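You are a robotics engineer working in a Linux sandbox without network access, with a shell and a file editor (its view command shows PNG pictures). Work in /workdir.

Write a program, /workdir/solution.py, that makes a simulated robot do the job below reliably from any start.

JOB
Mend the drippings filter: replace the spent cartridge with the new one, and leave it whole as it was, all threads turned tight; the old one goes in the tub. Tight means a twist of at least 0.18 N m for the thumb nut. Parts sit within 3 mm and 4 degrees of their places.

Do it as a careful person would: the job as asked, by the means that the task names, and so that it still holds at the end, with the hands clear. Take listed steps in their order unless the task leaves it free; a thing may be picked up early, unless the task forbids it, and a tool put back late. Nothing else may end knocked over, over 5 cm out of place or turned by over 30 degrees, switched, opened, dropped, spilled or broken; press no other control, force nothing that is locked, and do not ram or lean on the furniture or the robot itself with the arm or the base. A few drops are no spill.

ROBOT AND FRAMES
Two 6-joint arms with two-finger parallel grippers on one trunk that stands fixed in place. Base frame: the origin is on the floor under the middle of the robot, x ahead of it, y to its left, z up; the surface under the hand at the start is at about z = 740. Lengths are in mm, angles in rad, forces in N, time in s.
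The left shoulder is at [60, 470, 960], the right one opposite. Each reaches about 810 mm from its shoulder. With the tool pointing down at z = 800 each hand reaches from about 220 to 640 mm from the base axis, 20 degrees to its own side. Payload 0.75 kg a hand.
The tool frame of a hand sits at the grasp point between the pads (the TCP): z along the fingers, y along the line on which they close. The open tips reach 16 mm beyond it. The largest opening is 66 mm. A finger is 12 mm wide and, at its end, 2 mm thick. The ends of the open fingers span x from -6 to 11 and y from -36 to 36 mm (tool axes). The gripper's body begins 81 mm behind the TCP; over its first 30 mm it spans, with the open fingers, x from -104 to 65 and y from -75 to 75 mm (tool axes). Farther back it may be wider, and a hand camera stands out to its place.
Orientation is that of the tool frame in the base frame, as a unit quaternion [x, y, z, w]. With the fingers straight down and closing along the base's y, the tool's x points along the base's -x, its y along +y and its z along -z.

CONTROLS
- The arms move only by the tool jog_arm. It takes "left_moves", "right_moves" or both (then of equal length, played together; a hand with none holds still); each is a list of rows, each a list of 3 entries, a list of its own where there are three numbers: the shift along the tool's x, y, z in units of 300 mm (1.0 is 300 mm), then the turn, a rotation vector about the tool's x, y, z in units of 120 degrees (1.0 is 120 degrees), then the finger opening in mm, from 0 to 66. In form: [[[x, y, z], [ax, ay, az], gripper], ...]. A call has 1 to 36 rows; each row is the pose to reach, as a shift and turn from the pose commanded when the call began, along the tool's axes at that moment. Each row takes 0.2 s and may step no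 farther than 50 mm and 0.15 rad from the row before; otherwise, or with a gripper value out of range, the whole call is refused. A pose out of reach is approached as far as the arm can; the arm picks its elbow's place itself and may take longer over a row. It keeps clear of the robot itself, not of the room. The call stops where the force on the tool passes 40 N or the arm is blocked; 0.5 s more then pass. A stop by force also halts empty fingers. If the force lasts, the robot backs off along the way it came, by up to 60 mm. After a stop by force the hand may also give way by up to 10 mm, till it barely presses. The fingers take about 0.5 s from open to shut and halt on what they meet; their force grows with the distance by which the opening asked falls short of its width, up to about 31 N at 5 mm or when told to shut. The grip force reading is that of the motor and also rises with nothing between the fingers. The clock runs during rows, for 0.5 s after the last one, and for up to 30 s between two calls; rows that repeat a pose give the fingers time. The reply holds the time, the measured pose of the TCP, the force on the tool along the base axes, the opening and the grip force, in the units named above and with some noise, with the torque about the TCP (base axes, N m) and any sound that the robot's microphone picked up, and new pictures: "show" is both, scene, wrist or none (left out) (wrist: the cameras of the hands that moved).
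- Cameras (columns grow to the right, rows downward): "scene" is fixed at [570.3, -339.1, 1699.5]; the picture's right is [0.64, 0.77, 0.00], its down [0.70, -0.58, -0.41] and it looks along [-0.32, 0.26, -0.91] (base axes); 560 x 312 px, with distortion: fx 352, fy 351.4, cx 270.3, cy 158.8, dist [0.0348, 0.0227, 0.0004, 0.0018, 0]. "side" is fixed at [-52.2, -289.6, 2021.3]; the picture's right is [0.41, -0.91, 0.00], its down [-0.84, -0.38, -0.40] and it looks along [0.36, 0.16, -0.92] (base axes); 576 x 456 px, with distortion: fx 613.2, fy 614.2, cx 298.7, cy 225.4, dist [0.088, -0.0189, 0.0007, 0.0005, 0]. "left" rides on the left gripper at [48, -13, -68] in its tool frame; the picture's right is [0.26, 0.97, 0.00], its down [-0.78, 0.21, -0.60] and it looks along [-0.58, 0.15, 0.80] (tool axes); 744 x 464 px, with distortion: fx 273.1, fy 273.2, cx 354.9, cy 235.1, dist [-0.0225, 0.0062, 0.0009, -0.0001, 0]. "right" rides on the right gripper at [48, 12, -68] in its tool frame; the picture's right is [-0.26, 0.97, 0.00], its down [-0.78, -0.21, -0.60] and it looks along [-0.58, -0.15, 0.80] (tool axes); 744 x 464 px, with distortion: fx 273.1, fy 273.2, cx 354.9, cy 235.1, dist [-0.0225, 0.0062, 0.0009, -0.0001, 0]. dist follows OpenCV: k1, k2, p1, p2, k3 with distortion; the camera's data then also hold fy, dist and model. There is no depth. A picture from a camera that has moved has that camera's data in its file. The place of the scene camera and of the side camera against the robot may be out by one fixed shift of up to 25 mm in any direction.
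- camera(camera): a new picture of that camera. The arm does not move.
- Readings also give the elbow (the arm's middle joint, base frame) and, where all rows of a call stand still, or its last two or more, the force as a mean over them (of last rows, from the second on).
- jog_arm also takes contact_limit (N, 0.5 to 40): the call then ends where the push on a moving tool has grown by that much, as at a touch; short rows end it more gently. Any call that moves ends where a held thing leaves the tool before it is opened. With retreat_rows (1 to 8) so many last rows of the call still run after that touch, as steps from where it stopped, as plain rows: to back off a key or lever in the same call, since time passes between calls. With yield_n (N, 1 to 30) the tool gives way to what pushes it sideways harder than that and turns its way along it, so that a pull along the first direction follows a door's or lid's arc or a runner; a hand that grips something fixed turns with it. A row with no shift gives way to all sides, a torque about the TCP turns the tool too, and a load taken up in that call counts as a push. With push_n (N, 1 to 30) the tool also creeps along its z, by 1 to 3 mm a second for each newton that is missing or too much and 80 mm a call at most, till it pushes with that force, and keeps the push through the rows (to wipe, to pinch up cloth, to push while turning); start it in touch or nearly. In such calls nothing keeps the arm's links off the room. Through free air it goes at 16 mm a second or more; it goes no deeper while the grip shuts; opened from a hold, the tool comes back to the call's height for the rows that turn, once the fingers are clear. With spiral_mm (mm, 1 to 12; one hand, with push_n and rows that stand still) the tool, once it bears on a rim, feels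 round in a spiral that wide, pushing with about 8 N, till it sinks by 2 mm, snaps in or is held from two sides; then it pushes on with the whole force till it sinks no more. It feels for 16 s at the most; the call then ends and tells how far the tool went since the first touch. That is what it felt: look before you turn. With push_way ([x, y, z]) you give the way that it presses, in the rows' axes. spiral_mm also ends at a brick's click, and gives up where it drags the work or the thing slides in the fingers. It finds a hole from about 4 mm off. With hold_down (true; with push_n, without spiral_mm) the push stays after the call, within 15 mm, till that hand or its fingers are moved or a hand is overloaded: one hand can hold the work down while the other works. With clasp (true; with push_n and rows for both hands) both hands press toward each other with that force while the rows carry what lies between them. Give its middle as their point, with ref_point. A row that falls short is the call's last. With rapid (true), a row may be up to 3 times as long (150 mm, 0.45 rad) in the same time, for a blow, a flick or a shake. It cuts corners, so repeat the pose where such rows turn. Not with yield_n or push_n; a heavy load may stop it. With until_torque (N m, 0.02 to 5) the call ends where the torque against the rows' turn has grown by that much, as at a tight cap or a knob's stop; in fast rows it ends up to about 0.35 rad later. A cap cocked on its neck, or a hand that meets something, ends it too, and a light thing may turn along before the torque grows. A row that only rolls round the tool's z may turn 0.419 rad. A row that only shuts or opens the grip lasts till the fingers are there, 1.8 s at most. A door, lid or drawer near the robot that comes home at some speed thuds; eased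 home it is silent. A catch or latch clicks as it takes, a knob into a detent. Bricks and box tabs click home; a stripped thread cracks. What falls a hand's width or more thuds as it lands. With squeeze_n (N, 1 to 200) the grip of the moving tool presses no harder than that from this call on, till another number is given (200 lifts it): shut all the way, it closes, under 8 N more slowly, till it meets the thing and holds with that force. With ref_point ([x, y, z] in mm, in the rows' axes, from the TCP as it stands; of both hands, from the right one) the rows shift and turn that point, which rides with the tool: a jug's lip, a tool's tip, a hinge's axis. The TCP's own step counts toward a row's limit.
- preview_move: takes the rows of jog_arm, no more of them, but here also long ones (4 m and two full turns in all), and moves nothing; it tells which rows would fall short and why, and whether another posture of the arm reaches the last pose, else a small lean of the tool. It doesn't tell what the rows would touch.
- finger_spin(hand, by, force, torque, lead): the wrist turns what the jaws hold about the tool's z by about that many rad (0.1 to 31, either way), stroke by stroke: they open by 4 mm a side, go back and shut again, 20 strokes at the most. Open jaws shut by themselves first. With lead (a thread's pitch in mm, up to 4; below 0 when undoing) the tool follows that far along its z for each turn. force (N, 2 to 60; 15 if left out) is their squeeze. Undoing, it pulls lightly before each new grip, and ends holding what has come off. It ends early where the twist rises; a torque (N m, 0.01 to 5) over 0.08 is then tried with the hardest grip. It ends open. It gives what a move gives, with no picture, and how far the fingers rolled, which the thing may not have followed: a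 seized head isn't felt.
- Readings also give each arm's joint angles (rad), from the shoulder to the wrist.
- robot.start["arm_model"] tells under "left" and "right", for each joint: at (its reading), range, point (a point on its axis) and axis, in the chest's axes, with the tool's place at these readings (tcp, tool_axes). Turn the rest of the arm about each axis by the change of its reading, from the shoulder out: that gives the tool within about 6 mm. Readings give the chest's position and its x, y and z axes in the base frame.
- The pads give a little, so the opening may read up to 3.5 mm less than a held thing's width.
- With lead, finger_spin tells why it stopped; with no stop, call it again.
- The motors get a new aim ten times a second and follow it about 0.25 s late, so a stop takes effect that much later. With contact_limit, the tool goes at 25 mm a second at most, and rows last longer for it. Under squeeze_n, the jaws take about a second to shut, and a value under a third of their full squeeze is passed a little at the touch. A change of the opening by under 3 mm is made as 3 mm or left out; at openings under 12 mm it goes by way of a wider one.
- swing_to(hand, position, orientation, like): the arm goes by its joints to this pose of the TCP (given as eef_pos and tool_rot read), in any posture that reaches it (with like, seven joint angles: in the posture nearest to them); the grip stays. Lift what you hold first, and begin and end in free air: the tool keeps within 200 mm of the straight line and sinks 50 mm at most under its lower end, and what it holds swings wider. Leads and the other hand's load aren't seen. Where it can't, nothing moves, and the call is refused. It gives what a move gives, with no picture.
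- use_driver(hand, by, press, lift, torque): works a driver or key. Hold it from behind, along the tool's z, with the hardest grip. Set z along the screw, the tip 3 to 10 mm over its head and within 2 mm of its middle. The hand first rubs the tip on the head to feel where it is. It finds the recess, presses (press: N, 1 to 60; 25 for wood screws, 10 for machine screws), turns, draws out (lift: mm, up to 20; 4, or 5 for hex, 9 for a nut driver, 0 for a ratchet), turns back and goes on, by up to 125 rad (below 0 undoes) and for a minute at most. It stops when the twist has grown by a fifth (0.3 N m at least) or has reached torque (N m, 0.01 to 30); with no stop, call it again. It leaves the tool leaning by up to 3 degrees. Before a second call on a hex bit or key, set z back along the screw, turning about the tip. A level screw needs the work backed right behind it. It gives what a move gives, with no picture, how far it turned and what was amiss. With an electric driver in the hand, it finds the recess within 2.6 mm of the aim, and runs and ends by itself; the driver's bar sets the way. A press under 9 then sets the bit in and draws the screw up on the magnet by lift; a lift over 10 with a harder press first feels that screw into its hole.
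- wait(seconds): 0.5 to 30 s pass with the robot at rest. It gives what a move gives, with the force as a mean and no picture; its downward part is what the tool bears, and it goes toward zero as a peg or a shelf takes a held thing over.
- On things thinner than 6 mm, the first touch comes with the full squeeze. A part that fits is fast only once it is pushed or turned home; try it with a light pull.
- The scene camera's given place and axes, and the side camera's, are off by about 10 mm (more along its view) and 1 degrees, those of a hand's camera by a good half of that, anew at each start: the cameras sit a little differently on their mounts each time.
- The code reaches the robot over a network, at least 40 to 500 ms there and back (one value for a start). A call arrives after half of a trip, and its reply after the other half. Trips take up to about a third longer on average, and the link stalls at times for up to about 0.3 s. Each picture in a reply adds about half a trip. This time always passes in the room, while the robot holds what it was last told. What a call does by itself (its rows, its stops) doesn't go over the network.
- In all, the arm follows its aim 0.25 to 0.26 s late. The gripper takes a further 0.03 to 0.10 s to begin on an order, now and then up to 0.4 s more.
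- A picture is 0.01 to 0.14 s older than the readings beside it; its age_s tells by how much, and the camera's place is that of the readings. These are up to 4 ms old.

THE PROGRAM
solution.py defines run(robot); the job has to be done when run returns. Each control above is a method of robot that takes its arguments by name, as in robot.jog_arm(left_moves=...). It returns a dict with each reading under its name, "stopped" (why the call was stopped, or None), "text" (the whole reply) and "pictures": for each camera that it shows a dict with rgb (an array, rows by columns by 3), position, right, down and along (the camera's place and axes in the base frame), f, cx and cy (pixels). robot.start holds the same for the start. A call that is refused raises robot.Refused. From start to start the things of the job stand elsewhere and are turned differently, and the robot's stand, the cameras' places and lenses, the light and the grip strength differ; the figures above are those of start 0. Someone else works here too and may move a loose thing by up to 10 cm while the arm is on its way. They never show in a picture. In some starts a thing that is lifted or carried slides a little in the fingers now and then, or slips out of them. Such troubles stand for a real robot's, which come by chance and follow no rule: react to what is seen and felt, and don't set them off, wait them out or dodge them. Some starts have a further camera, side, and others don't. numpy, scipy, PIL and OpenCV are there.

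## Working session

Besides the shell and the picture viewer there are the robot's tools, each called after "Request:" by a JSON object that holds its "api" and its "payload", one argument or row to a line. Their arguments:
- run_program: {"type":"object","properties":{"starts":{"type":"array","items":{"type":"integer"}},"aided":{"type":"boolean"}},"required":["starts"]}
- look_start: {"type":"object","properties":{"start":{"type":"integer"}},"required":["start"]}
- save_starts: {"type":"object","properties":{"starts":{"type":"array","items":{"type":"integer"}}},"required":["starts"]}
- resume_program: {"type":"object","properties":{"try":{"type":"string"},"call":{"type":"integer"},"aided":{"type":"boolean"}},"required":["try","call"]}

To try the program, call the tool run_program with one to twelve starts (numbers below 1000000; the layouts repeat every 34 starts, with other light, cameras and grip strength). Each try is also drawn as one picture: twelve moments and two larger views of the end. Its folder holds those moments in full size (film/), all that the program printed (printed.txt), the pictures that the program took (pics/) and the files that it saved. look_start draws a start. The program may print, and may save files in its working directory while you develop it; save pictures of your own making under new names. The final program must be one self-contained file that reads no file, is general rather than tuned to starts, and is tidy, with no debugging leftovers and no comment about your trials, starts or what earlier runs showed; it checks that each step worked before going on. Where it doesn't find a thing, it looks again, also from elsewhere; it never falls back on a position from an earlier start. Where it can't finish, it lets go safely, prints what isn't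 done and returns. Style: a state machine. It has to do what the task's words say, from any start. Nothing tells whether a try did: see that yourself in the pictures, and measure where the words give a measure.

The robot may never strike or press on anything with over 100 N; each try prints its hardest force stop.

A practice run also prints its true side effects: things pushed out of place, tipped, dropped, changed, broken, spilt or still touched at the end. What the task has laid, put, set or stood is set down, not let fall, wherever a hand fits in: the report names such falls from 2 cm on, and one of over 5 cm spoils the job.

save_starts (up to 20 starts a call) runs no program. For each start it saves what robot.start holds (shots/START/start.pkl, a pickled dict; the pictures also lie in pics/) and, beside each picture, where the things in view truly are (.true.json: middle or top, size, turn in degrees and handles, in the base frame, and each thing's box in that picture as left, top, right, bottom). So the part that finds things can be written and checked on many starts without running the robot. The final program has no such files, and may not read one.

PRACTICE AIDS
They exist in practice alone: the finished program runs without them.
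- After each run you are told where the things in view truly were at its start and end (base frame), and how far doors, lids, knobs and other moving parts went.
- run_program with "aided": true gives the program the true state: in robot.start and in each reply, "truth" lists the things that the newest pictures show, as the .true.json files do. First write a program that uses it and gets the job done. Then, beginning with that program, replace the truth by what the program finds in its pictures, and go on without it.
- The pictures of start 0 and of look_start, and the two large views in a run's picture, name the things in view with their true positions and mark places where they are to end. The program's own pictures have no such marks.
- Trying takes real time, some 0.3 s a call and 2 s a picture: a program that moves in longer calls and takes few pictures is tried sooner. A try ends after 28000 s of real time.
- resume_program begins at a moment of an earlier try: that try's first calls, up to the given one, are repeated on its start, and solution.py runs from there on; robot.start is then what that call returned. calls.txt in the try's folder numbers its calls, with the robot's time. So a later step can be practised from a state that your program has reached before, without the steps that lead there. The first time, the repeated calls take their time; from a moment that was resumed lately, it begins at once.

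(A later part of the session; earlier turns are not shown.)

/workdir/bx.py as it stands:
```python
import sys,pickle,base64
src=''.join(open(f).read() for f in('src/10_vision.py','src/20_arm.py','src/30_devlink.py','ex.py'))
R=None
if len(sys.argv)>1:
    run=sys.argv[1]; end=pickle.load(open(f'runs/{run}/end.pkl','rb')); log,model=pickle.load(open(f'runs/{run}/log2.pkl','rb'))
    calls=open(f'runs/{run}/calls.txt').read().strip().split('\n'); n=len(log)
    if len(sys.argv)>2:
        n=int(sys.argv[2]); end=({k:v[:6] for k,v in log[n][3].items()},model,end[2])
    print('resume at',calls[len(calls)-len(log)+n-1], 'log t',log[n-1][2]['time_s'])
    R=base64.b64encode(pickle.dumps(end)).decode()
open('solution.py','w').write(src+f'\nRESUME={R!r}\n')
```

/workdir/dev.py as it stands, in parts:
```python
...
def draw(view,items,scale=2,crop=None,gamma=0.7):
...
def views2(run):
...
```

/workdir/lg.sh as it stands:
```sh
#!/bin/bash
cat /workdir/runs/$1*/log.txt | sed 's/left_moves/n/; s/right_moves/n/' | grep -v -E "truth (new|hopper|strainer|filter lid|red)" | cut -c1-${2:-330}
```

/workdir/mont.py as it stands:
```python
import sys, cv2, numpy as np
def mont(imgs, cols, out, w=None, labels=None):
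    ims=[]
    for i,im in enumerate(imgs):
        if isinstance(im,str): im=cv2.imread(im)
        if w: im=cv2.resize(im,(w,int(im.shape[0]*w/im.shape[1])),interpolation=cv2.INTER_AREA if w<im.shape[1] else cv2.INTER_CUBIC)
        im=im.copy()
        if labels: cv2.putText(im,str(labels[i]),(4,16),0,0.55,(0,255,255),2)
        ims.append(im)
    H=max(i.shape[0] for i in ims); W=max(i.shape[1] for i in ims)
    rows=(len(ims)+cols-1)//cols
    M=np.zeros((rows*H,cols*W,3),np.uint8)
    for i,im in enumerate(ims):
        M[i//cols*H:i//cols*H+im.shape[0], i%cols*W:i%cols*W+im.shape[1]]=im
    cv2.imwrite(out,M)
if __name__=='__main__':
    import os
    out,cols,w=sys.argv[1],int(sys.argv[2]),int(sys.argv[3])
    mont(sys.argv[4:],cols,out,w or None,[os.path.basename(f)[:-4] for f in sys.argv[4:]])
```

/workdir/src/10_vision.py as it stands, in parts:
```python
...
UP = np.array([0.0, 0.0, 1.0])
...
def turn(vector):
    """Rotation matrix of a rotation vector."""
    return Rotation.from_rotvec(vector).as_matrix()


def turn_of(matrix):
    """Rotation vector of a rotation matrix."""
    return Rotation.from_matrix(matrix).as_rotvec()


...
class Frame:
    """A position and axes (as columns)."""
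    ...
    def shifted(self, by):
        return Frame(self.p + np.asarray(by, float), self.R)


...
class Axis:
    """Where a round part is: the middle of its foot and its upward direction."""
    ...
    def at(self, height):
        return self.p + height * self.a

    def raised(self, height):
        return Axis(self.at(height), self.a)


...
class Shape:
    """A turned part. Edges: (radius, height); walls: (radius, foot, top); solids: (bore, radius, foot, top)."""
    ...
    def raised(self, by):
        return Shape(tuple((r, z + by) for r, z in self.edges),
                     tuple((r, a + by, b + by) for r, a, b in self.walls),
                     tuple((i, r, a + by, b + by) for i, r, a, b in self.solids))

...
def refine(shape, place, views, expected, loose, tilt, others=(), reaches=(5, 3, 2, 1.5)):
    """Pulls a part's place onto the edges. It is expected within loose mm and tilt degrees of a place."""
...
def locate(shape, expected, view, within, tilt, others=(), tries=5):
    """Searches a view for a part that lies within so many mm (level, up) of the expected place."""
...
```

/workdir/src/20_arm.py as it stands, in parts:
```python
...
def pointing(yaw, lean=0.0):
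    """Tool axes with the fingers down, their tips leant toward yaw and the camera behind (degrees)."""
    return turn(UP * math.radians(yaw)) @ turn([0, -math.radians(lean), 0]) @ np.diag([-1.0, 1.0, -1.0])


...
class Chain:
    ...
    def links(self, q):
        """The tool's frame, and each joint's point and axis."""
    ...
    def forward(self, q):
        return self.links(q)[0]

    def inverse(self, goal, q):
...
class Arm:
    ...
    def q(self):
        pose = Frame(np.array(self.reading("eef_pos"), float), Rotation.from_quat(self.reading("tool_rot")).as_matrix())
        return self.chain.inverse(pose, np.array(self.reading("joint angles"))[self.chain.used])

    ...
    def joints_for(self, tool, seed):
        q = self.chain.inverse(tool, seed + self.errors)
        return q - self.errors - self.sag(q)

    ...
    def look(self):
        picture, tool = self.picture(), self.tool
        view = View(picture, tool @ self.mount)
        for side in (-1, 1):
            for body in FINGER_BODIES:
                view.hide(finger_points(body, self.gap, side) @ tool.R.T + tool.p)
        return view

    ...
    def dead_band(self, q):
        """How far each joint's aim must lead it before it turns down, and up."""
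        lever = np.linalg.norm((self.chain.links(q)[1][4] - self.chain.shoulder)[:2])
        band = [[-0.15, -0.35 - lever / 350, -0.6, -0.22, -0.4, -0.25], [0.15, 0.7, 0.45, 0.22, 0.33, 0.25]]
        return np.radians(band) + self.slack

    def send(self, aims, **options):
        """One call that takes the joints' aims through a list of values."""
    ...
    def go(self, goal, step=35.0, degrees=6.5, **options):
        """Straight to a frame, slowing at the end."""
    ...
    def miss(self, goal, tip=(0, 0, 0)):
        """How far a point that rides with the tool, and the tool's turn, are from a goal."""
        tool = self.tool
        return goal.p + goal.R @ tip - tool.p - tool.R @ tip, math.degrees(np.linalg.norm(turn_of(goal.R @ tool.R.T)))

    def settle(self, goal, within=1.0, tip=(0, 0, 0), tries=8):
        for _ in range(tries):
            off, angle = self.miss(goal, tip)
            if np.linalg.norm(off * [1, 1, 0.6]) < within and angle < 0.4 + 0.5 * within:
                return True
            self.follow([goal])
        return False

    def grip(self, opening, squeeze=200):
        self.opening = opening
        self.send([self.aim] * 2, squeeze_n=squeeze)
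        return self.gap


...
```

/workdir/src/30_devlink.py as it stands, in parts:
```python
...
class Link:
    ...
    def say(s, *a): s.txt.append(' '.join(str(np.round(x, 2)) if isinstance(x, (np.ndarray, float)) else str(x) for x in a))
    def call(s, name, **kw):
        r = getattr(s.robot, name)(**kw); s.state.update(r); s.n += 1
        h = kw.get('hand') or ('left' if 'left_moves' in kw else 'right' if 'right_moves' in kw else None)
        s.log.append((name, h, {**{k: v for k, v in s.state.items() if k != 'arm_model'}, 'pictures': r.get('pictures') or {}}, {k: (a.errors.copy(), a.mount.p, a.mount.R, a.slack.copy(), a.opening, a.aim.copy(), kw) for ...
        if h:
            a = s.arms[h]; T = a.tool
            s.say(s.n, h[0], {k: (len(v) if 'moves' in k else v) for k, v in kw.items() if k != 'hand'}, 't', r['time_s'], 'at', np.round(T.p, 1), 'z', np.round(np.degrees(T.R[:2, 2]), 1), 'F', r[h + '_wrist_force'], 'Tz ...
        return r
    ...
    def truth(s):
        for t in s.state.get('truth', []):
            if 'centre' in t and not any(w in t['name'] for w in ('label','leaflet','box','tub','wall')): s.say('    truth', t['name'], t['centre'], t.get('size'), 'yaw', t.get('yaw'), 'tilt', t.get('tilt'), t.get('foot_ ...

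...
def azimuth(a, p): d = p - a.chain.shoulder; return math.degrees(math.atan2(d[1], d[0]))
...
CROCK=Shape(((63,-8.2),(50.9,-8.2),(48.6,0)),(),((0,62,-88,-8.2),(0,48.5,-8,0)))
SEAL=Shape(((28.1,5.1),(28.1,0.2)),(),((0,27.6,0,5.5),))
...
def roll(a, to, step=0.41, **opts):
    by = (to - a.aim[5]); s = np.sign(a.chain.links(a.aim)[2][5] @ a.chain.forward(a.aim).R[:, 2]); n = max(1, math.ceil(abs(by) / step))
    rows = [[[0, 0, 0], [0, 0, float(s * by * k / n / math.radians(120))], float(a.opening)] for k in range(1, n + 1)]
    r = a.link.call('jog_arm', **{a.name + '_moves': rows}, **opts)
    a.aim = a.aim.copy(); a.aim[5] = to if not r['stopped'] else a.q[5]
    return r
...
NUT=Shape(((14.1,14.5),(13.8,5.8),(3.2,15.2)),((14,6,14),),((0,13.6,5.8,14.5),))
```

```bash
cd /workdir && ./lg.sh 014 150 | grep -v "spent\|clamp" | sed 's/\[[0-9.]*, [0-9.]*, [0-9.]*\] yaw/yaw/' | head -60
```

```text
q [ 0.92  0.73  1.02 -0.01  1.36  0.  ] sign -1.0
1 l {n: 2, squeeze_n: 200} t 165.5 at [388.3  42.6 884.9] z [0.  0.2] F [5.5, -5.5, 3.6] Tz -0.01 gap 38.0 0.0  
2 l {n: 7} t 167.6 at [388.   42.5 884.6] z [-0.1  0.2] F [1.5, -0.5, 3.7] Tz -0.02 gap 38.0 0.0  
3 l {n: 2, squeeze_n: 200} t 168.9 at [387.6  42.1 884.5] z [-0.   0.1] F [0.7, -0.5, 3.6] Tz 0.05 gap 25.0 30.4  
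4 l {n: 2} t 170.1 at [387.9  43.  885.3] z [-0.4 -0. ] F [-11.9, 15.4, -17.8] Tz 0.01 gap 24.8 30.6  
5 l {n: 13} t 173.4 at [388.7  41.9 887. ] z [-0.2 -0.2] F [-1.4, 2.6, -13.5] Tz 0.0 gap 24.8 30.8  
6 l {n: 1, show: wrist} t 174.3 at [388.7  41.9 886.9] z [-0.3 -0.1] F [-2.9, 3.9, -14.9] Tz -0.01 gap 24.8 31.3  
rise 2.4 q [0.91 0.73 1.03 0.   1.35 2.58]
    truth drippings crock [397.0, 42.0, 818.0] yaw -174.0 tilt 0 [742.0, 895.0] 
    truth thumb nut [397.0, 42.0, 889.0] yaw -174.0 tilt 0 [882.0, 897.0] 
7 l {n: 1} t 175.4 at [387.6  41.2 884.9] z [-0.5 -0.4] F [4.9, -7.6, -0.4] Tz 0.05 gap 25.0 30.8  
8 l {n: 2, squeeze_n: 200} t 176.8 at [389.3  40.6 885.1] z [-0.3 -0.7] F [1.6, -1.7, -2.0] Tz 0.0 gap 37.8 0.0  
9 l {n: 13} t 180.1 at [389.8  39.8 887.8] z [-0.4 -1. ] F [1.8, -3.4, -0.7] Tz -0.05 gap 37.8 0.1  
10 l {n: 2, squeeze_n: 200} t 181.4 at [389.8  39.3 887.4] z [-0.3 -1.2] F [10.2, -14.3, 5.2] Tz 0.02 gap 25.6 31.4  
11 l {n: 2} t 182.5 at [389.1  39.3 888.3] z [-0.6 -1.4] F [-6.2, 7.2, -15.1] Tz 0.0 gap 25.6 31.1  
12 l {n: 13} t 186.0 at [391.2  38.6 891. ] z [-0.4 -1.5] F [-2.3, 4.7, -13.1] Tz -0.05 gap 25.6 31.2  
13 l {n: 1, show: wrist} t 186.9 at [391.   38.5 890.8] z [-0.4 -1.5] F [-2.8, 4.8, -13.2] Tz -0.04 gap 25.6 31.3  
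rise 3.38 q [0.91 0.73 1.02 0.02 1.34 2.59]
    truth drippings crock [399.0, 42.0, 819.0] yaw 121.0 tilt 1 [742.0, 896.0] 
    truth thumb nut [399.0, 42.0, 890.0] yaw 123.0 tilt 1 [882.0, 898.0] 
14 l {n: 1} t 187.9 at [390.7  37.3 888.4] z [-0.5 -1.8] F [3.0, -7.2, -1.2] Tz 0.07 gap 25.6 31.0  
15 l {n: 2, squeeze_n: 200} t 189.1 at [390.8  36.9 889. ] z [-0.4 -2. ] F [-6.4, 8.0, -4.6] Tz 0.02 gap 37.8 0.2  
16 l {n: 13} t 192.4 at [392.   37.2 889.7] z [-0.6 -2.2] F [2.7, -4.4, -0.7] Tz -0.02 gap 37.8 0.1  
17 l {n: 2, squeeze_n: 200} t 193.7 at [393.4  38.9 889.5] z [-0.6 -2.1] F [8.1, -8.6, 2.1] Tz -0.02 gap 25.8 31.1  
18 l {n: 2} t 194.8 at [392.5  37.7 892.9] z [-0.8 -2.3] F [-2.5, 2.3, -12.9] Tz -0.03 gap 25.8 31.3  
19 l {n: 13} t 198.2 at [392.7  38.4 892. ] z [-0.9 -2.2] F [-11.0, 14.5, -17.1] Tz -0.01 gap 25.4 31.1  
20 l {n: 1, show: wrist} t 199.1 at [392.9  38.3 892.1] z [-0.9 -2.1] F [-11.4, 14.4, -17.1] Tz -0.05 gap 25.4 31.5  
rise 2.63 q [0.9  0.73 1.01 0.03 1.35 2.59]
    truth drippings crock [400.0, 40.0, 819.0] yaw 50.0 tilt 3 [739.0, 899.0] 
    truth thumb nut [401.0, 44.0, 890.0] yaw 59.0 tilt 3 [882.0, 899.0] 
21 l {n: 1} t 200.2 at [393.   36.7 891.4] z [-0.8 -2.5] F [-6.2, 7.2, -8.0] Tz -0.03 gap 25.4 31.2  
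22 l {n: 2, squeeze_n: 200} t 201.5 at [393.   36.6 891.3] z [-1.  -2.6] F [-0.2, 1.1, -1.9] Tz 0.05 gap 38.4 0.1  
23 l {n: 13} t 205.1 at [393.9  36.6 892.2] z [-0.9 -2.8] F [4.0, -5.8, 0.6] Tz -0.02 gap 38.4 0.1  
24 l {n: 2, squeeze_n: 200} t 206.4 at [392.9  34.7 891.8] z [-0.9 -3.2] F [9.5, -12.7, 3.0] Tz 0.05 gap 26.7 31.2  
25 l {n: 2} t 207.5 at [392.2  34.3 892.9] z [-1.1 -3.1] F [-7.0, 7.4, -14.8] Tz 0.01 gap 26.7 31.5  
26 l {n: 13} t 210.8 at [393.   31.  896.7] z [-0.7 -4. ] F [5.2, -6.4, -7.0] Tz -0.03 gap 26.7 31.3  
27 l {n: 1, show: wrist} t 211.8 at [392.9  31.  896.7] z [-0.7 -4. ] F [-0.2, -2.1, -8.8] Tz -0.05 gap 26.7 31.3  
rise 4.91 q [0.9  0.73 1.   0.05 1.33 2.58]
    truth drippings crock [400.0, 30.0, 818.0] yaw 133.0 tilt 2 [739.0, 898.0] 
    truth thumb nut [401.0, 33.0, 890.0] yaw -7.0 tilt 2 [882.0, 898.0] 
28 l {n: 4} t 213.4 at [393.6  31.8 900.2] z [-0.9 -3.8] F [-12.5, 15.5, -19.7] Tz 0.02 gap 26.5 31.2  
29 l {n: 1, show: wrist} t 214.3 at [393.8  31.8 900.4] z [-0.8 -3.9] F [-11.9, 14.7, -18.8] Tz 0.02 gap 26.5 30.7  
    truth drippings crock [401.0, 31.0, 822.0] yaw 133.0 tilt 2 [743.0, 901.0] 
    truth thumb nut [402.0, 34.0, 894.0] yaw -7.0 tilt 2 [885.0, 902.0] 
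```

```bash
cd /workdir && cat >> src/30_devlink.py <<'E'
GIVE = np.radians([0.45, 0.53, 0.5, 1.2, 1.0, 5.0])
def sync(a):
    T = a.chain.forward(a.aim); like = np.zeros(7); like[a.chain.used] = a.aim
    a.link.call('swing_to', hand=a.name, position=T.p.tolist(), orientation=Rotation.from_matrix(T.R).as_quat().tolist(), like=like.tolist()); a.slack[:] = 0
def press(a, q, newtons):
    tool, P, A = a.chain.links(q); tau = np.cross(A, tool.p - P) @ [0, 0, -newtons / 1000]; lo, hi = a.dead_band(q)
    aim = q + GIVE * tau + np.where(tau > 0.3, hi, np.where(tau < -0.3, lo, (lo + hi) / 2)); aim[5] = a.aim[5]
    a.send([(aim + a.aim) / 2, aim])
E
cat > ex.py <<'E'
def explore(g, L, R):
    c = Axis(np.array([388.3, 42.4, 824.6]), UP); az = azimuth(L, c.p)
    L.go(Frame(c.at(110), pointing(az))); g.say('lead', np.degrees(L.aim - L.q), np.degrees(L.slack).ravel()); sync(L); g.say('lead', np.degrees(L.aim - L.q))
    L.grip(38)
    for h in (130, 100, 80, 66):
        L.go(Frame(c.at(h), pointing(az)), 12); g.say('lead', np.degrees(L.aim - L.q), np.degrees(L.slack).ravel())
    G = Frame(c.at(66), pointing(az)); L.settle(G, 0.8); roll(L, -2.6)
    for k in range(12):
        L.grip(0); z0 = L.tool.p[2]; q0 = L.q
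        press(L, q0, 6 if k == 0 else 0); roll(L, 2.6); v = L.look()
        f = locate(CROCK + SEAL, c, v, (6, 6), 2); n = locate(NUT, L.tool @ Axis(np.array([0, 0, 14.]), -UP), v, (3, 6), 1.5)
        rise = (n.place.p - f.place.p) @ f.place.a - 52
        g.say('rise', L.tool.p[2] - z0, 'nut', rise, f.share, n.share, (L.tool.inverse() @ n.place).p); g.truth()
        if rise > 11: break
        G = Frame(np.r_[n.place.p[:2], n.place.p[2] + 14], G.R); q = L.joints_for(G, L.q); q[5] = L.aim[5]
        press(L, q, 0); L.grip(38); roll(L, -2.6)
E
python bx.py 013_start0 8
```

```text
resume at 103 164.0 s jog_arm log t 164.0
```

Request:
{"api": "resume_program", "payload": {
  "try": "013_start0",
  "call": 103,
  "aided": true
}}

```text
start 0: the program ran to its end; ended at 335 s after 98 calls; force stops 0; side effects: none; picture: runs/015_start0/film.png
truly, at the start (base frame, mm): drippings crock middle [397.0, 43.0, 816.0], turned -112.0 degrees; new cartridge middle [396.0, -121.0, 757.0], turned -10.0 degrees; hopper sleeve middle [397.0, 43.0, 875.0], turned -112.0 degrees; strainer basket middle [397.0, 43.0, 918.0], turned -112.0 degrees; filter lid middle [397.0, 43.0, 945.0], turned -112.0 degrees; scrap top [355.0, -305.0, 744.0], turned -113.0 degrees; tub middle [355.0, -305.0, 760.0], turned -113.0 degrees
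truly, at the end (base frame, mm): drippings crock middle [397.0, 44.0, 816.0], turned -110.0 degrees; red seal disc middle [397.0, 43.0, 831.0], turned -110.0 degrees; new cartridge middle [396.0, -121.0, 757.0], turned -10.0 degrees; clamp disc middle [397.0, 43.0, 874.0], turned -110.0 degrees; hopper sleeve middle [307.0, 249.0, 795.0], turned -91.0 degrees; strainer basket middle [475.0, 331.0, 754.0], turned -77.0 degrees; filter lid middle [331.0, 393.0, 759.0], turned -76.0 degrees; thumb nut middle [397.0, 44.0, 893.0], turned -145.0 degrees; spent cartridge middle [397.0, 43.0, 851.0], turned -110.0 degrees; scrap top [355.0, -305.0, 744.0], turned -113.0 degrees; drippings filter leaflet middle [659.0, 24.0, 873.0], turned -75.0 degrees; tub middle [355.0, -305.0, 760.0], turned -113.0 degrees
```

```bash
cd /workdir && ./lg.sh 015 170 | grep -v "spent\|clamp" | sed 's/\[[0-9.]*, [0-9.]*, [0-9.]*\] yaw/yaw/' | head -32;  ./lg.sh 015 170 | grep "^rise\|truth thumb\|truth dri" | sed 's/\[[0-9.]*, [0-9.]*, [0-9.]*\] yaw/yaw/; s/  *truth//' | paste - - - | cut -c1-220
```

```text
1 l {n: 3} t 165.5 at [390.5  39.7 931.2] z [ 0.3 -0.3] F [1.5, -1.1, -6.9] Tz 0.0 gap 44.9 0.1  
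lead [ 0.25 -3.69 -0.33 -0.42 -0.5   0.54] [-0.01 -1.68  0.17 -0.2  -0.73  0.71  0.1  -1.63  0.69  0.24 -0.95  0.13]
2 l {position: [396.5099191363182, 32.225319897363356, 971.8831668524033], orientation: [0.4389656379788349, 0.8963773202861236, -0.021596680030592525, 0.0578830870130357
lead [ 0.1  -2.92 -0.1   0.01 -0.18 -0.11]
3 l {n: 2, squeeze_n: 200} t 167.7 at [391.9  37.8 940.2] z [ 1.5 -1.1] F [4.5, -4.8, -2.2] Tz -0.04 gap 38.0 0.0  
4 l {n: 3} t 169.1 at [387.4  44.4 942.5] z [-0.7  0.9] F [-13.2, 16.3, -4.9] Tz 0.01 gap 38.0 0.1  
lead [-0.11  0.13 -1.96  0.16  1.13 -0.15] [ 0.03  0.   -0.92  0.    0.64  0.08  0.   -0.46 -0.92 -0.05  0.64  0.  ]
5 l {n: 3} t 170.4 at [387.9  43.4 921.3] z [-0.5  0.4] F [12.9, -15.8, 2.6] Tz 0.01 gap 38.0 0.1  
lead [ 0.22 -2.28 -0.34  0.   -0.1   0.24] [ 0.03 -0.32 -0.82  0.    0.37  0.08  0.06 -0.46 -0.82 -0.05  0.37  0.  ]
6 l {n: 3} t 171.8 at [387.3  43.2 903. ] z [-0.4  0.3] F [1.4, -2.3, 4.8] Tz 0.03 gap 38.0 0.1  
lead [ 0.22  0.05 -0.33 -0.4  -0.36  0.48] [ 0.03 -0.32 -0.79 -0.14  0.11  0.08  0.07 -0.61 -0.79 -0.05  0.11  0.18]
7 l {n: 3} t 173.1 at [389.1  41.7 889.5] z [0.1 0. ] F [1.6, -1.7, 4.9] Tz -0.01 gap 38.0 0.0  
lead [ 0.21 -0.23  0.03 -0.24 -0.32  0.59] [ 0.03 -0.32 -0.79 -0.04  0.09  0.08  0.06 -0.86 -0.49 -0.05  0.11  0.31]
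8 l {n: 1} t 174.0 at [388.6  43.5 886.7] z [0.1 0.4] F [9.5, -11.7, -1.4] Tz -0.03 gap 38.0 0.2  
9 l {n: 1} t 175.0 at [388.8  41.8 890.3] z [0.1 0. ] F [0.1, 1.0, -6.4] Tz 0.01 gap 38.0 0.1  
10 l {n: 1} t 175.9 at [388.3  42.1 888.9] z [ 0.2 -0. ] F [14.8, -17.9, 0.0] Tz 0.0 gap 38.0 0.0  
11 l {n: 1} t 176.8 at [388.3  41.5 891.8] z [-0.  -0.2] F [-1.9, 1.7, -6.7] Tz 0.0 gap 38.0 0.1  
12 l {n: 1} t 177.8 at [389.7  41.6 891.9] z [ 0.2 -0.3] F [12.6, -16.6, -0.3] Tz -0.01 gap 38.0 0.0  
13 l {n: 1} t 178.7 at [388.9  42.9 890.5] z [-0.1 -0. ] F [12.8, -15.9, 0.1] Tz -0.01 gap 38.0 0.0  
14 l {n: 7} t 180.9 at [388.2  43.  890.4] z [0.2 0.1] F [7.8, -8.1, -2.7] Tz 0.02 gap 38.0 0.0  
15 l {n: 2, squeeze_n: 200} t 182.2 at [387.1  42.6 890.4] z [-0.   0.3] F [5.2, -8.1, 0.8] Tz -0.04 gap 27.3 30.5  
16 l {n: 2} t 183.3 at [387.2  42.3 889.9] z [0.1 0.2] F [6.6, -10.0, 22.6] Tz 0.01 gap 27.3 31.3  
17 l {n: 13} t 186.8 at [388.4  43.2 890.3] z [0.2 0.3] F [3.1, -2.3, 18.8] Tz -0.08 gap 27.3 30.8  
18 l {n: 1, show: wrist} t 187.7 at [388.4  43.2 890.3] z [0.2 0.4] F [8.9, -8.8, 20.8] Tz -0.03 gap 27.3 31.4  
rise -0.11 nut 1.15 0.53 0.55 [ 1.14  0.07 12.99]
    truth drippings crock [397.0, 43.0, 816.0] yaw -112.0 tilt 0 [740.0, 892.0] 
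    truth thumb nut [397.0, 43.0, 888.0] yaw -175.0 tilt 0 [881.0, 896.0] 
19 l {n: 2} t 189.3 at [388.3  43.4 890.8] z [-0.   0.6] F [-13.5, 19.7, -4.3] Tz -0.04 gap 27.3 31.2  
20 l {n: 2, squeeze_n: 200} t 190.6 at [388.6  41.  891.9] z [-0.1  0.2] F [-6.6, 9.1, -3.7] Tz 0.01 gap 38.2 0.1  
21 l {n: 13} t 194.0 at [387.5  42.1 888.8] z [-0.2  0.3] F [-1.5, 2.1, -2.8] Tz -0.03 gap 38.2 0.0  
22 l {n: 2, squeeze_n: 200} t 195.3 at [387.7  42.3 889. ] z [-0.2  0.4] F [-1.0, 0.8, -0.4] Tz 0.03 gap 25.8 31.0  
23 l {n: 2} t 196.4 at [387.9  42.1 888.8] z [-0.1  0.3] F [10.8, -12.4, 7.3] Tz 0.04 gap 25.8 30.7  
rise -0.11 nut 1.15 0.53 0.55 [ 1.14  0.07 12.99]	 drippings crock [397.0, 43.0, 816.0] yaw -112.0 tilt 0 [740.0, 892.0] 	 thumb nut [397.0, 43.0, 888.0] yaw -175.0 tilt 0 [881.0, 896.0] 
rise 0.59 nut 1.97 0.52 0.53 [ 0.6   0.03 10.95]	 drippings crock [397.0, 43.0, 816.0] yaw -111.0 tilt 0 [740.0, 892.0] 	 thumb nut [397.0, 43.0, 889.0] yaw 122.0 tilt 0 [882.0, 897.0] 
rise 0.4 nut 3.06 0.53 0.56 [ 0.87  0.07 11.12]	 drippings crock [397.0, 43.0, 816.0] yaw -111.0 tilt 0 [740.0, 892.0] 	 thumb nut [397.0, 43.0, 890.0] yaw 59.0 tilt 0 [882.0, 897.0] 
rise 0.61 nut 4.0 0.52 0.57 [-0.31  0.09 13.93]	 drippings crock [397.0, 43.0, 816.0] yaw -111.0 tilt 0 [740.0, 892.0] 	 thumb nut [397.0, 43.0, 891.0] yaw -5.0 tilt 0 [883.0, 898.0] 
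rise 0.72 nut 4.57 0.51 0.53 [ 0.86  0.12 12.42]	 drippings crock [397.0, 44.0, 816.0] yaw -110.0 tilt 0 [740.0, 892.0] 	 thumb nut [397.0, 44.0, 891.0] yaw -68.0 tilt 0 [884.0, 899.0] 
rise 0.9 nut 5.8 0.53 0.52 [ 0.47  0.04 12.88]	 drippings crock [397.0, 44.0, 816.0] yaw -110.0 tilt 0 [740.0, 892.0] 	 thumb nut [397.0, 44.0, 892.0] yaw -131.0 tilt 0 [885.0, 900.0] 
rise 0.69 nut 6.21 0.51 0.52 [-0.02 -0.02 13.78]	 drippings crock [397.0, 44.0, 816.0] yaw -110.0 tilt 0 [740.0, 892.0] 	 thumb nut [397.0, 44.0, 893.0] yaw 168.0 tilt 0 [886.0, 901.0] 
rise 1.09 nut 7.35 0.53 0.53 [-0.42 -0.05 13.26]	 drippings crock [397.0, 44.0, 816.0] yaw -110.0 tilt 0 [740.0, 892.0] 	 thumb nut [397.0, 44.0, 894.0] yaw 106.0 tilt 1 [886.0, 902.0] 
rise 0.7 nut 7.39 0.53 0.57 [-0.7   0.06 15.82]	 drippings crock [397.0, 44.0, 816.0] yaw -110.0 tilt 0 [740.0, 892.0] 	 thumb nut [397.0, 44.0, 894.0] yaw 43.0 tilt 0 [887.0, 902.0] 
rise 2.0 nut 10.81 0.53 0.55 [ 0.41 -0.04 12.98]	 drippings crock [397.0, 44.0, 816.0] yaw -110.0 tilt 0 [740.0, 892.0] 	 thumb nut [397.0, 44.0, 897.0] yaw -17.0 tilt 1 [890.0, 905.0] 
rise 2.0 nut 9.27 0.54 0.53 [ 0.16  0.09 17.33]	 drippings crock [397.0, 44.0, 816.0] yaw -110.0 tilt 0 [740.0, 892.0] 	 thumb nut [397.0, 44.0, 896.0] yaw -81.0 tilt 0 [888.0, 903.0] 
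rise 0.11 nut 7.2 0.52 0.57 [-0.59  0.11 19.7 ]	 drippings crock [397.0, 44.0, 816.0] yaw -110.0 tilt 0 [740.0, 892.0] 	 thumb nut [397.0, 44.0, 894.0] yaw -145.0 tilt 1 [886.0, 901.0] 
```

```bash
cd /workdir && cat >> src/30_devlink.py <<'E'
import itertools
SCATTER = np.radians([0.08, 0.16, 0.13, 0.08, 0.08, 0.1])
def ease(a, goal, tip=(0, 0, 0), loose_z=1.5, loose_tilt=0.6, rest=True):
    q = a.q; tool = a.tool; _, points, axes = a.chain.links(q + a.errors); at = tool.p + tool.R @ tip
    weight = 1 / np.r_[0.3, 0.3, loose_z, np.radians([loose_tilt, loose_tilt, 3])]
    J = np.vstack([np.cross(axes, at - points).T, axes.T]) * weight[:, None]
    want = np.r_[goal.p + goal.R @ tip - at, turn_of(goal.R @ tool.R.T)] * weight
    best = (np.inf, None)
    for moving in itertools.product((False, True), repeat=6):
        moving = np.array(moving); step = np.zeros(6)
        if moving.any(): step[moving] = np.linalg.lstsq(J[:, moving], want, rcond=None)[0]
        cost = np.sum((J @ step - want) ** 2) + np.sum((J * SCATTER * moving) ** 2)
        if cost < best[0]: best = (cost, step)
    step = best[1]; low, high = a.dead_band(q); way = np.sign(step)
    mid = (low + high) / 2
    aim = q + step + np.where(way > 0, high, np.where(way < 0, low, mid))
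    a.send([aim]); short = (q + step - a.q)
    a.link.say('   step', np.degrees(step), 'short', np.degrees(short))
    a.slack += 0.5 * np.clip(short, -0.02, 0.02) * np.array([way < 0, way > 0])
    return step
E
cat > ex.py <<'E'
def explore(g, L, R):
    rng = np.random.default_rng(1)
    for a, p in ((L, [400, 60, 1000.]), (R, [330, -200, 900.])):
        p = np.array(p); G = Frame(p - [0, 0, 0], pointing(azimuth(a, p)))
        if a is L: G = Frame(np.array([400, 230, 900.]), pointing(-35)); 
        a.go(Frame(np.r_[G.p[:2], 1050], G.R))
        for k in range(8):
            T = G.shifted(rng.uniform(-10, 10, 3)); a.go(T.shifted([0, 0, 25])); a.go(T, 10); out = [a.miss(T, [0, 0, 20])[0].round(1)]
            for i in range(4):
                ease(a, T, np.array([0, 0, 20.])); out.append(a.miss(T, [0, 0, 20])[0].round(1))
            g.say('RES', *out, 'tilt', round(a.miss(T)[1], 2))
            T = T.shifted([0, 0, -6]); ease(a, T, np.array([0, 0, 20.]), loose_z=1.0); g.say('RES    down', *a.miss(T, [0, 0, 20]))
        a.go(Frame(np.r_[G.p[:2], 1050], G.R)); g.say('RES slack', np.degrees(a.slack))
E
python bx.py
```

```text
(no output)
```

Request:
{"api": "run_program", "payload": {
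  "starts": [0],
  "aided": true
}}

```text
start 0: the program ran to its end; ended at 131 s after 116 calls; force stops 0; side effects: none; picture: runs/016_start0/film.png
truly, at the start (base frame, mm): drippings crock middle [397.0, 43.0, 816.0], turned -112.0 degrees; new cartridge middle [396.0, -121.0, 757.0], turned -10.0 degrees; hopper sleeve middle [397.0, 43.0, 875.0], turned -112.0 degrees; strainer basket middle [397.0, 43.0, 918.0], turned -112.0 degrees; filter lid middle [397.0, 43.0, 945.0], turned -112.0 degrees; scrap top [355.0, -305.0, 744.0], turned -113.0 degrees; tub middle [355.0, -305.0, 760.0], turned -113.0 degrees
truly, at the end (base frame, mm): drippings crock middle [397.0, 43.0, 816.0], turned -112.0 degrees; new cartridge middle [396.0, -121.0, 757.0], turned -10.0 degrees; hopper sleeve middle [397.0, 43.0, 875.0], turned -112.0 degrees; strainer basket middle [397.0, 43.0, 918.0], turned -112.0 degrees; filter lid middle [397.0, 43.0, 945.0], turned -112.0 degrees; scrap top [355.0, -305.0, 744.0], turned -113.0 degrees; tub middle [355.0, -305.0, 760.0], turned -113.0 degrees; drippings filter leaflet middle [659.0, 24.0, 873.0], turned -75.0 degrees
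```

```bash
cd /workdir && ./lg.sh 016 170 | grep -A1 RES | grep -v "^--\|^[0-9]"; ./lg.sh 016 170 | grep "step" | head -25
```

```text
RES [ 0.1 -0.5 -0.3] [1.5 1.7 0.5] [1.3 1.  1.2] [ 0.5  0.8 -0.3] [-0.3 -0.1 -0.8] tilt 0.27
RES    down [-0.3   1.73 -3.02] 0.41
RES [ 1.9 -1.7  1.7] [ 1.7 -1.3  1.5] [ 0.6 -0.6  1.4] [ 0.2 -0.1  1.2] [-0.   0.2  0.8] tilt 0.57
RES    down [-0.76  0.56  0.47] 0.41
RES [-0.8  1.  -1.1] [ 0.7 -1.2 -0.1] [ 0.4 -0.8 -0.1] [ 0.4 -0.6 -0.2] [ 0.3  0.3 -0.4] tilt 0.41
RES    down [-2.22  2.   -2.01] 0.61
RES [1.1 0.7 0.4] [-0.6  0.   0.6] [-0.5  0.1  0.6] [ 0.4 -0.6  0.7] [-0.4  0.1  0.8] tilt 0.23
RES    down [ 0.22 -0.59 -0.44] 0.78
RES [ 0.9 -0.4 -0.1] [-0.3  0.8  0.7] [-1.7  0.2  0.6] [0.4 0.9 0.7] [-0.2 -0.2  0.8] tilt 0.2
RES    down [-1.56  0.82 -1.04] 0.4
RES [ 2.4 -1.5  0.1] [ 1.  -0.6 -0. ] [ 0.8 -0.7 -0.1] [-0.8  0.5 -0.3] [-0.8  0.5 -0.3] tilt 0.59
RES    down [-0.24  0.96 -3.24] 0.26
RES [-0.4 -0.3  1.7] [-0.5 -0.5  2.4] [-0.5 -0.4  1.9] [-0.1  0.3  1.5] [-0.2  0.4  1.1] tilt 0.27
RES    down [0.34 0.05 1.6 ] 1.08
RES [-0.4  1.8 -1.9] [0.1 0.2 0.2] [0.3 0.  0.1] [0.4 0.1 0.1] [0.4 0.1 0.1] tilt 0.27
RES    down [0.2  0.13 1.21] 0.65
RES slack [[ 0.22 -0.36  0.99 -0.34 -0.45  0.53]
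 [ 0.15 -0.23  0.64 -0.36 -0.67  0.26]]
RES [-1.2 -0.2  2.3] [-0.3 -0.   1.2] [-0.1  0.1  1.1] [-0.2 -0.   1. ] [-0.2 -0.1  1. ] tilt 0.25
RES    down [-0.2  -0.04 -0.98] 0.59
RES [ 0.2 -2.  -0.3] [2.  0.6 0.5] [ 0.5 -0.3  0.6] [ 0.3 -0.6  0.5] [ 0.3 -0.6  0.5] tilt 0.58
RES    down [ 0.36  0.86 -1.  ] 1.18
RES [-0.4 -1.6 -1.7] [1.2 1.1 0.8] [-0.5 -0.1 -0.1] [-0.6 -0.4 -0.2] [-0.7 -0.4 -0.4] tilt 0.49
RES    down [-1.6  -1.38  0.57] 0.7
RES [1.7 2.  2.1] [1.1 1.5 1.6] [ 0.4 -0.1  1.2] [-0.2 -0.9  1. ] [-0.   1.1  1. ] tilt 0.29
RES    down [-0.06  0.53  0.25] 0.27
RES [ 0.2 -0.5 -1.9] [0.9 0.1 0.4] [-0.4  0.3  0.8] [-0.5  0.1  0.6] [-0.5 -0.   0.5] tilt 0.36
RES    down [-0.28 -1.92 -1.51] 0.15
RES [2.3 1.7 2.2] [ 0.1  0.4 -0.6] [-0.2 -0.1 -0.9] [-0.1 -0.1 -0.6] [-0.2  0.2 -0.6] tilt 0.72
RES    down [-0.6   0.16 -1.35] 0.27
RES [-0.8 -0.3  3.1] [-0.2 -0.8  1.3] [-0.2 -0.6  1.1] [-0.1 -0.5  1.2] [ 0.1 -0.4  1.3] tilt 0.28
RES    down [ 0.47  0.24 -0.5 ] 0.7
RES [-2.3 -3.2 -1.8] [ 0.4  1.  -1.9] [ 0.3  0.3 -1.6] [-0.1 -0.2 -1.8] [-0.6 -0.6 -1.8] tilt 0.47
RES    down [-1.45 -1.67 -2.64] 0.73
RES slack [[ 0.22  0.03  0.45 -0.05 -0.1   0.24]
 [ 0.07 -0.18  0.43 -0.37 -0.27 -0.05]]
   step [ 0.    0.    0.    0.09 -0.1   0.14] short [-0.06  0.02 -0.2  -0.53  0.25 -0.12]
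   step [ 0.    0.    0.   -0.66  0.    0.  ] short [ 0.04 -0.04 -0.09 -0.53  0.09  0.21]
   step [ 0.   -0.25  0.   -0.45  0.    0.12] short [-0.02 -0.03 -0.02 -0.21  0.09  0.1 ]
   step [ 0.    0.    0.   -0.26  0.    0.15] short [-0.04  0.09 -0.03  0.18  0.06 -0.2 ]
   step [ 0.    0.94  0.    0.08 -0.32  0.  ] short [ 0.02  0.52 -0.18 -0.41  0.41  0.36]
   step [ 0.    0.    0.    0.09 -0.66 -0.13] short [ 0.05  0.13 -0.16 -0.08 -0.34  0.25]
   step [ 0.    0.    0.    0.   -0.55  0.19] short [ 0.02 -0.05  0.1  -0.05 -0.34  0.08]
   step [ 0.    0.    0.    0.   -0.21  0.  ] short [ 0.02  0.01  0.03 -0.08 -0.11  0.06]
   step [0. 0. 0. 0. 0. 0.] short [-0.03  0.04  0.02  0.04  0.05 -0.05]
   step [ 0.    0.71  0.    0.   -0.23  0.  ] short [ 0.05 -0.03 -0.04 -0.08  0.33  0.09]
   step [ 0.    0.    0.   -0.1   0.33  0.  ] short [-0.04 -0.02 -0.19  0.23 -0.04 -0.14]
   step [ 0.    0.    0.    0.15 -0.33  0.  ] short [-0.03 -0.01  0.01  0.19 -0.23 -0.04]
   step [ 0.    0.    0.    0.14 -0.21  0.  ] short [-0.02 -0.01  0.04  0.14 -0.24 -0.02]
   step [ 0.    0.    0.    0.09 -0.18  0.  ] short [-0.05  0.16 -0.21 -0.03  0.26 -0.03]
   step [ 0.    0.86  0.   -0.13 -0.33  0.16] short [ 0.04  0.16  0.17 -0.17  0.46 -0.01]
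   step [ 0.    0.    0.   -0.34 -0.13  0.29] short [ 0.03 -0.01 -0.02  0.02  0.17 -0.31]
   step [ 0.    0.    0.    0.09  0.12 -0.34] short [-0.02  0.   -0.01  0.09  0.12 -0.36]
   step [ 0.    0.    0.    0.    0.12 -0.31] short [ 0.01 -0.04  0.04  0.   -0.25  0.17]
   step [ 0.    0.    0.    0.   -0.19  0.13] short [ 0.   -0.04  0.04 -0.04  0.07  0.16]
   step [ 0.    0.71  0.    0.   -0.16  0.17] short [ 0.01  0.08 -0.06  0.04 -0.08 -0.2 ]
   step [ 0.    0.    0.    0.   -0.25 -0.17] short [-0.05 -0.05 -0.1   0.03  0.37  0.13]
   step [ 0.    0.    0.   -0.14  0.19  0.23] short [ 0.07  0.06 -0.07  0.1   0.5   0.19]
   step [0.   0.   0.   0.24 0.4  0.  ] short [-0.04 -0.09  0.12 -0.2  -0.1   0.15]
   step [ 0.    0.    0.   -0.28  0.    0.3 ] short [ 0.03  0.12 -0.2   0.04  0.23  0.18]
   step [ 0.    0.72  0.    0.09 -0.27  0.13] short [ 0.03  0.17 -0.06  0.01  0.48 -0.28]
```

```bash
cd /workdir && cat >> src/30_devlink.py <<'E'
DISC=Shape(((28.2,3.1),(28.3,0.1),(11,12),(11,3.2)),((11,3.5,11.5),),((0,27.8,0,3),(0,10.8,3,12)))
CART=Shape(((26,34),(26,0.3),(26,31),(3.8,34)),((26,3,31),),((0,25.5,0,34),))
def tr(g, name):
    return next((np.array(t['centre']) for t in g.state.get('truth', []) if t['name'] == name), None)
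def trial(g, a, shape, base, c, held, offsets, name, depth=10, spiral=False):
    az = azimuth(a, c.p); R = pointing(az)
    for off in offsets:
        d = turn(UP * math.radians(az)) @ np.r_[off, 0]
        def goal(h): return Frame(c.at(64 + h) + d - R @ held.p, R)
        a.go(goal(20), 10); a.go(goal(3), 8)
        for k in range(2):
            for i in range(3):
                if np.linalg.norm(a.miss(goal(3), held.p)[0][:2]) > 0.45: ease(a, goal(3), held.p)
            v = a.look(); T = a.tool; n = refine(shape, T @ held, [v], T @ held, 2, 1.5); held = T.inverse() @ n.place
            f = refine(base, c, [v], c, 3, 1, [(shape, n.place)]); c = Axis(f.place.at(30) - 30 * UP, UP)
        seen = turn(-UP * math.radians(az)) @ (n.place.p - c.at(64)); z0 = a.tool.p[2]; t0 = tr(g, 'drippings crock')
        if spiral:
            r = a.send([a.aim] * 2, push_n=6, spiral_mm=5); g.say('RES', r['text'][-300:].replace('\n', ' | '))
        else: a.go(goal(3 - depth), 2)
        v = a.look(); T = a.tool; n2 = refine(shape, T @ held, [v], T @ held, 2, 1.5)
        g.say('RES', off, 'seen', seen, 'shares', n.share, f.share, 'sank', z0 - a.tool.p[2], 'now', turn(-UP * math.radians(az)) @ (n2.place.p - c.at(64)), 'F', a.force, 'crock', t0, tr(g, 'drippings crock'), tr(g, name), 'held', held.p)
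        a.go(a.tool.shifted([0, 0, 20]), 5)
    return c, held
E
cat > ex.py <<'E'
def explore(g, L, R):
    c = Axis(np.array([388.3, 42.4, 824.6]), UP); az = azimuth(L, c.p)
    roll(L, 0); G = Frame(c.at(58.2 + 16), pointing(az)); L.go(G.shifted([0, 0, 20])); L.go(G, 8)
    for i in range(2): ease(L, G)
    L.grip(0); L.go(G.shifted([0, 0, 22]), 4); v = L.look(); g.truth()
    n = locate(NUT, L.tool @ Axis(np.array([0, 0, 16.]), -UP), v, (3, 6), 1.5); held = L.tool.inverse() @ n.place; g.say('RES held', held.p, held.a, n.share)
    base = CROCK + SEAL + DISC.raised(40)
    trial(g, L, NUT, base, c, held, [(0, 0), (1, 0), (0, 1), (-2, 0), (0, -2), (3, 0), (0, 3)], 'thumb nut', 8)
E
python bx.py 015_start0
```

```text
resume at 201 335.0 s jog_arm log t 335.0
```

Request:
{"api": "resume_program", "payload": {
  "try": "015_start0",
  "call": 201,
  "aided": true
}}

```text
start 0: the program ran to its end; ended at 440 s after 86 calls; force stops 0; side effects: ff nut is still touched; picture: runs/017_start0/film.png
truly, at the start (base frame, mm): drippings crock middle [397.0, 43.0, 816.0], turned -112.0 degrees; new cartridge middle [396.0, -121.0, 757.0], turned -10.0 degrees; hopper sleeve middle [397.0, 43.0, 875.0], turned -112.0 degrees; strainer basket middle [397.0, 43.0, 918.0], turned -112.0 degrees; filter lid middle [397.0, 43.0, 945.0], turned -112.0 degrees; scrap top [355.0, -305.0, 744.0], turned -113.0 degrees; tub middle [355.0, -305.0, 760.0], turned -113.0 degrees
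truly, at the end (base frame, mm): drippings crock middle [396.0, 44.0, 816.0], turned -110.0 degrees; red seal disc middle [396.0, 44.0, 831.0], turned -110.0 degrees; new cartridge middle [396.0, -121.0, 757.0], turned -10.0 degrees; clamp disc middle [396.0, 44.0, 874.0], turned -110.0 degrees; hopper sleeve middle [307.0, 249.0, 795.0], turned -91.0 degrees; strainer basket middle [475.0, 331.0, 754.0], turned -77.0 degrees; filter lid middle [331.0, 393.0, 759.0], turned -76.0 degrees; thumb nut middle [396.0, 45.0, 913.0], turned -145.0 degrees; spent cartridge middle [396.0, 44.0, 851.0], turned -110.0 degrees; scrap top [355.0, -305.0, 744.0], turned -113.0 degrees; drippings filter leaflet middle [659.0, 24.0, 873.0], turned -75.0 degrees; tub middle [355.0, -305.0, 760.0], turned -113.0 degrees
```

```bash
cd /workdir && ./lg.sh 017 270 | grep RES; cat > t1.py <<'E'
from dev import *
V=views2('017_start0')
mont([draw(v,[],2,(v.T.p+v.T.R@[0,0,35],130)) for v in (V[0],V[2],V[3],V[-1])],4,'tmp/m.png')
E
python t1.py
```

```text
RES held [ 0.59  0.27 15.32] [-0.01 -0.01 -1.  ] 0.64
RES (0, 0) seen [-0.2   0.43  1.57] shares 0.62 0.64 sank 6.52 now [-0.63  0.38 -4.81] F [  7.4 -10.   13. ] crock [397.  44. 816.] [397.  44. 816.] [397.  44. 893.] held [ 0.83  0.25 15.08]
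RES (1, 0) seen [ 2.33 -0.11  1.13] shares 0.62 0.41 sank 1.08 now [ 1.76 -0.88 -0.1 ] F [ 13.  -15.6   1.8] crock [395.  46. 816.] [395.  46. 816.] [396.  43. 900.] held [ 1.05  0.2  14.85]
RES (0, 1) seen [0.29 0.48 2.42] shares 0.61 0.64 sank 1.48 now [1.19 0.39 0.92] F [ 10.7 -13.2   4.5] crock [395.  46. 816.] [395.  46. 816.] [396.  45. 899.] held [ 0.99  0.12 14.9 ]
RES (-2, 0) seen [-1.76  0.24  3.36] shares 0.64 0.65 sank 8.2 now [-0.57  0.6  -4.87] F [-9.4 12.4  3. ] crock [395.  46. 816.] [395.  46. 816.] [395.  46. 893.] held [ 0.85  0.13 15.03]
RES (0, -2) seen [ 0.59 -2.04  3.91] shares 0.68 0.64 sank 9.38 now [-0.09  0.3  -5.46] F [-9.  13.5  0.7] crock [396.  44. 816.] [396.  44. 816.] [396.  44. 893.] held [ 0.95  0.21 15.07]
RES (3, 0) seen [ 3.36 -0.76  3.36] shares 0.64 0.61 sank 2.05 now [ 5.2  -0.78  0.69] F [ 2.7 -5.2 13.9] crock [396.  44. 816.] [396.  44. 816.] [398.  40. 900.] held [ 0.83  0.11 15.03]
RES (0, 3) seen [-0.98  2.91  1.62] shares 0.62 0.63 sank 6.33 now [ 0.3   0.39 -4.43] F [-9.1 10.   1.8] crock [396.  44. 816.] [396.  44. 816.] [396.  44. 894.] held [ 0.97 -0.   15.4 ]
```

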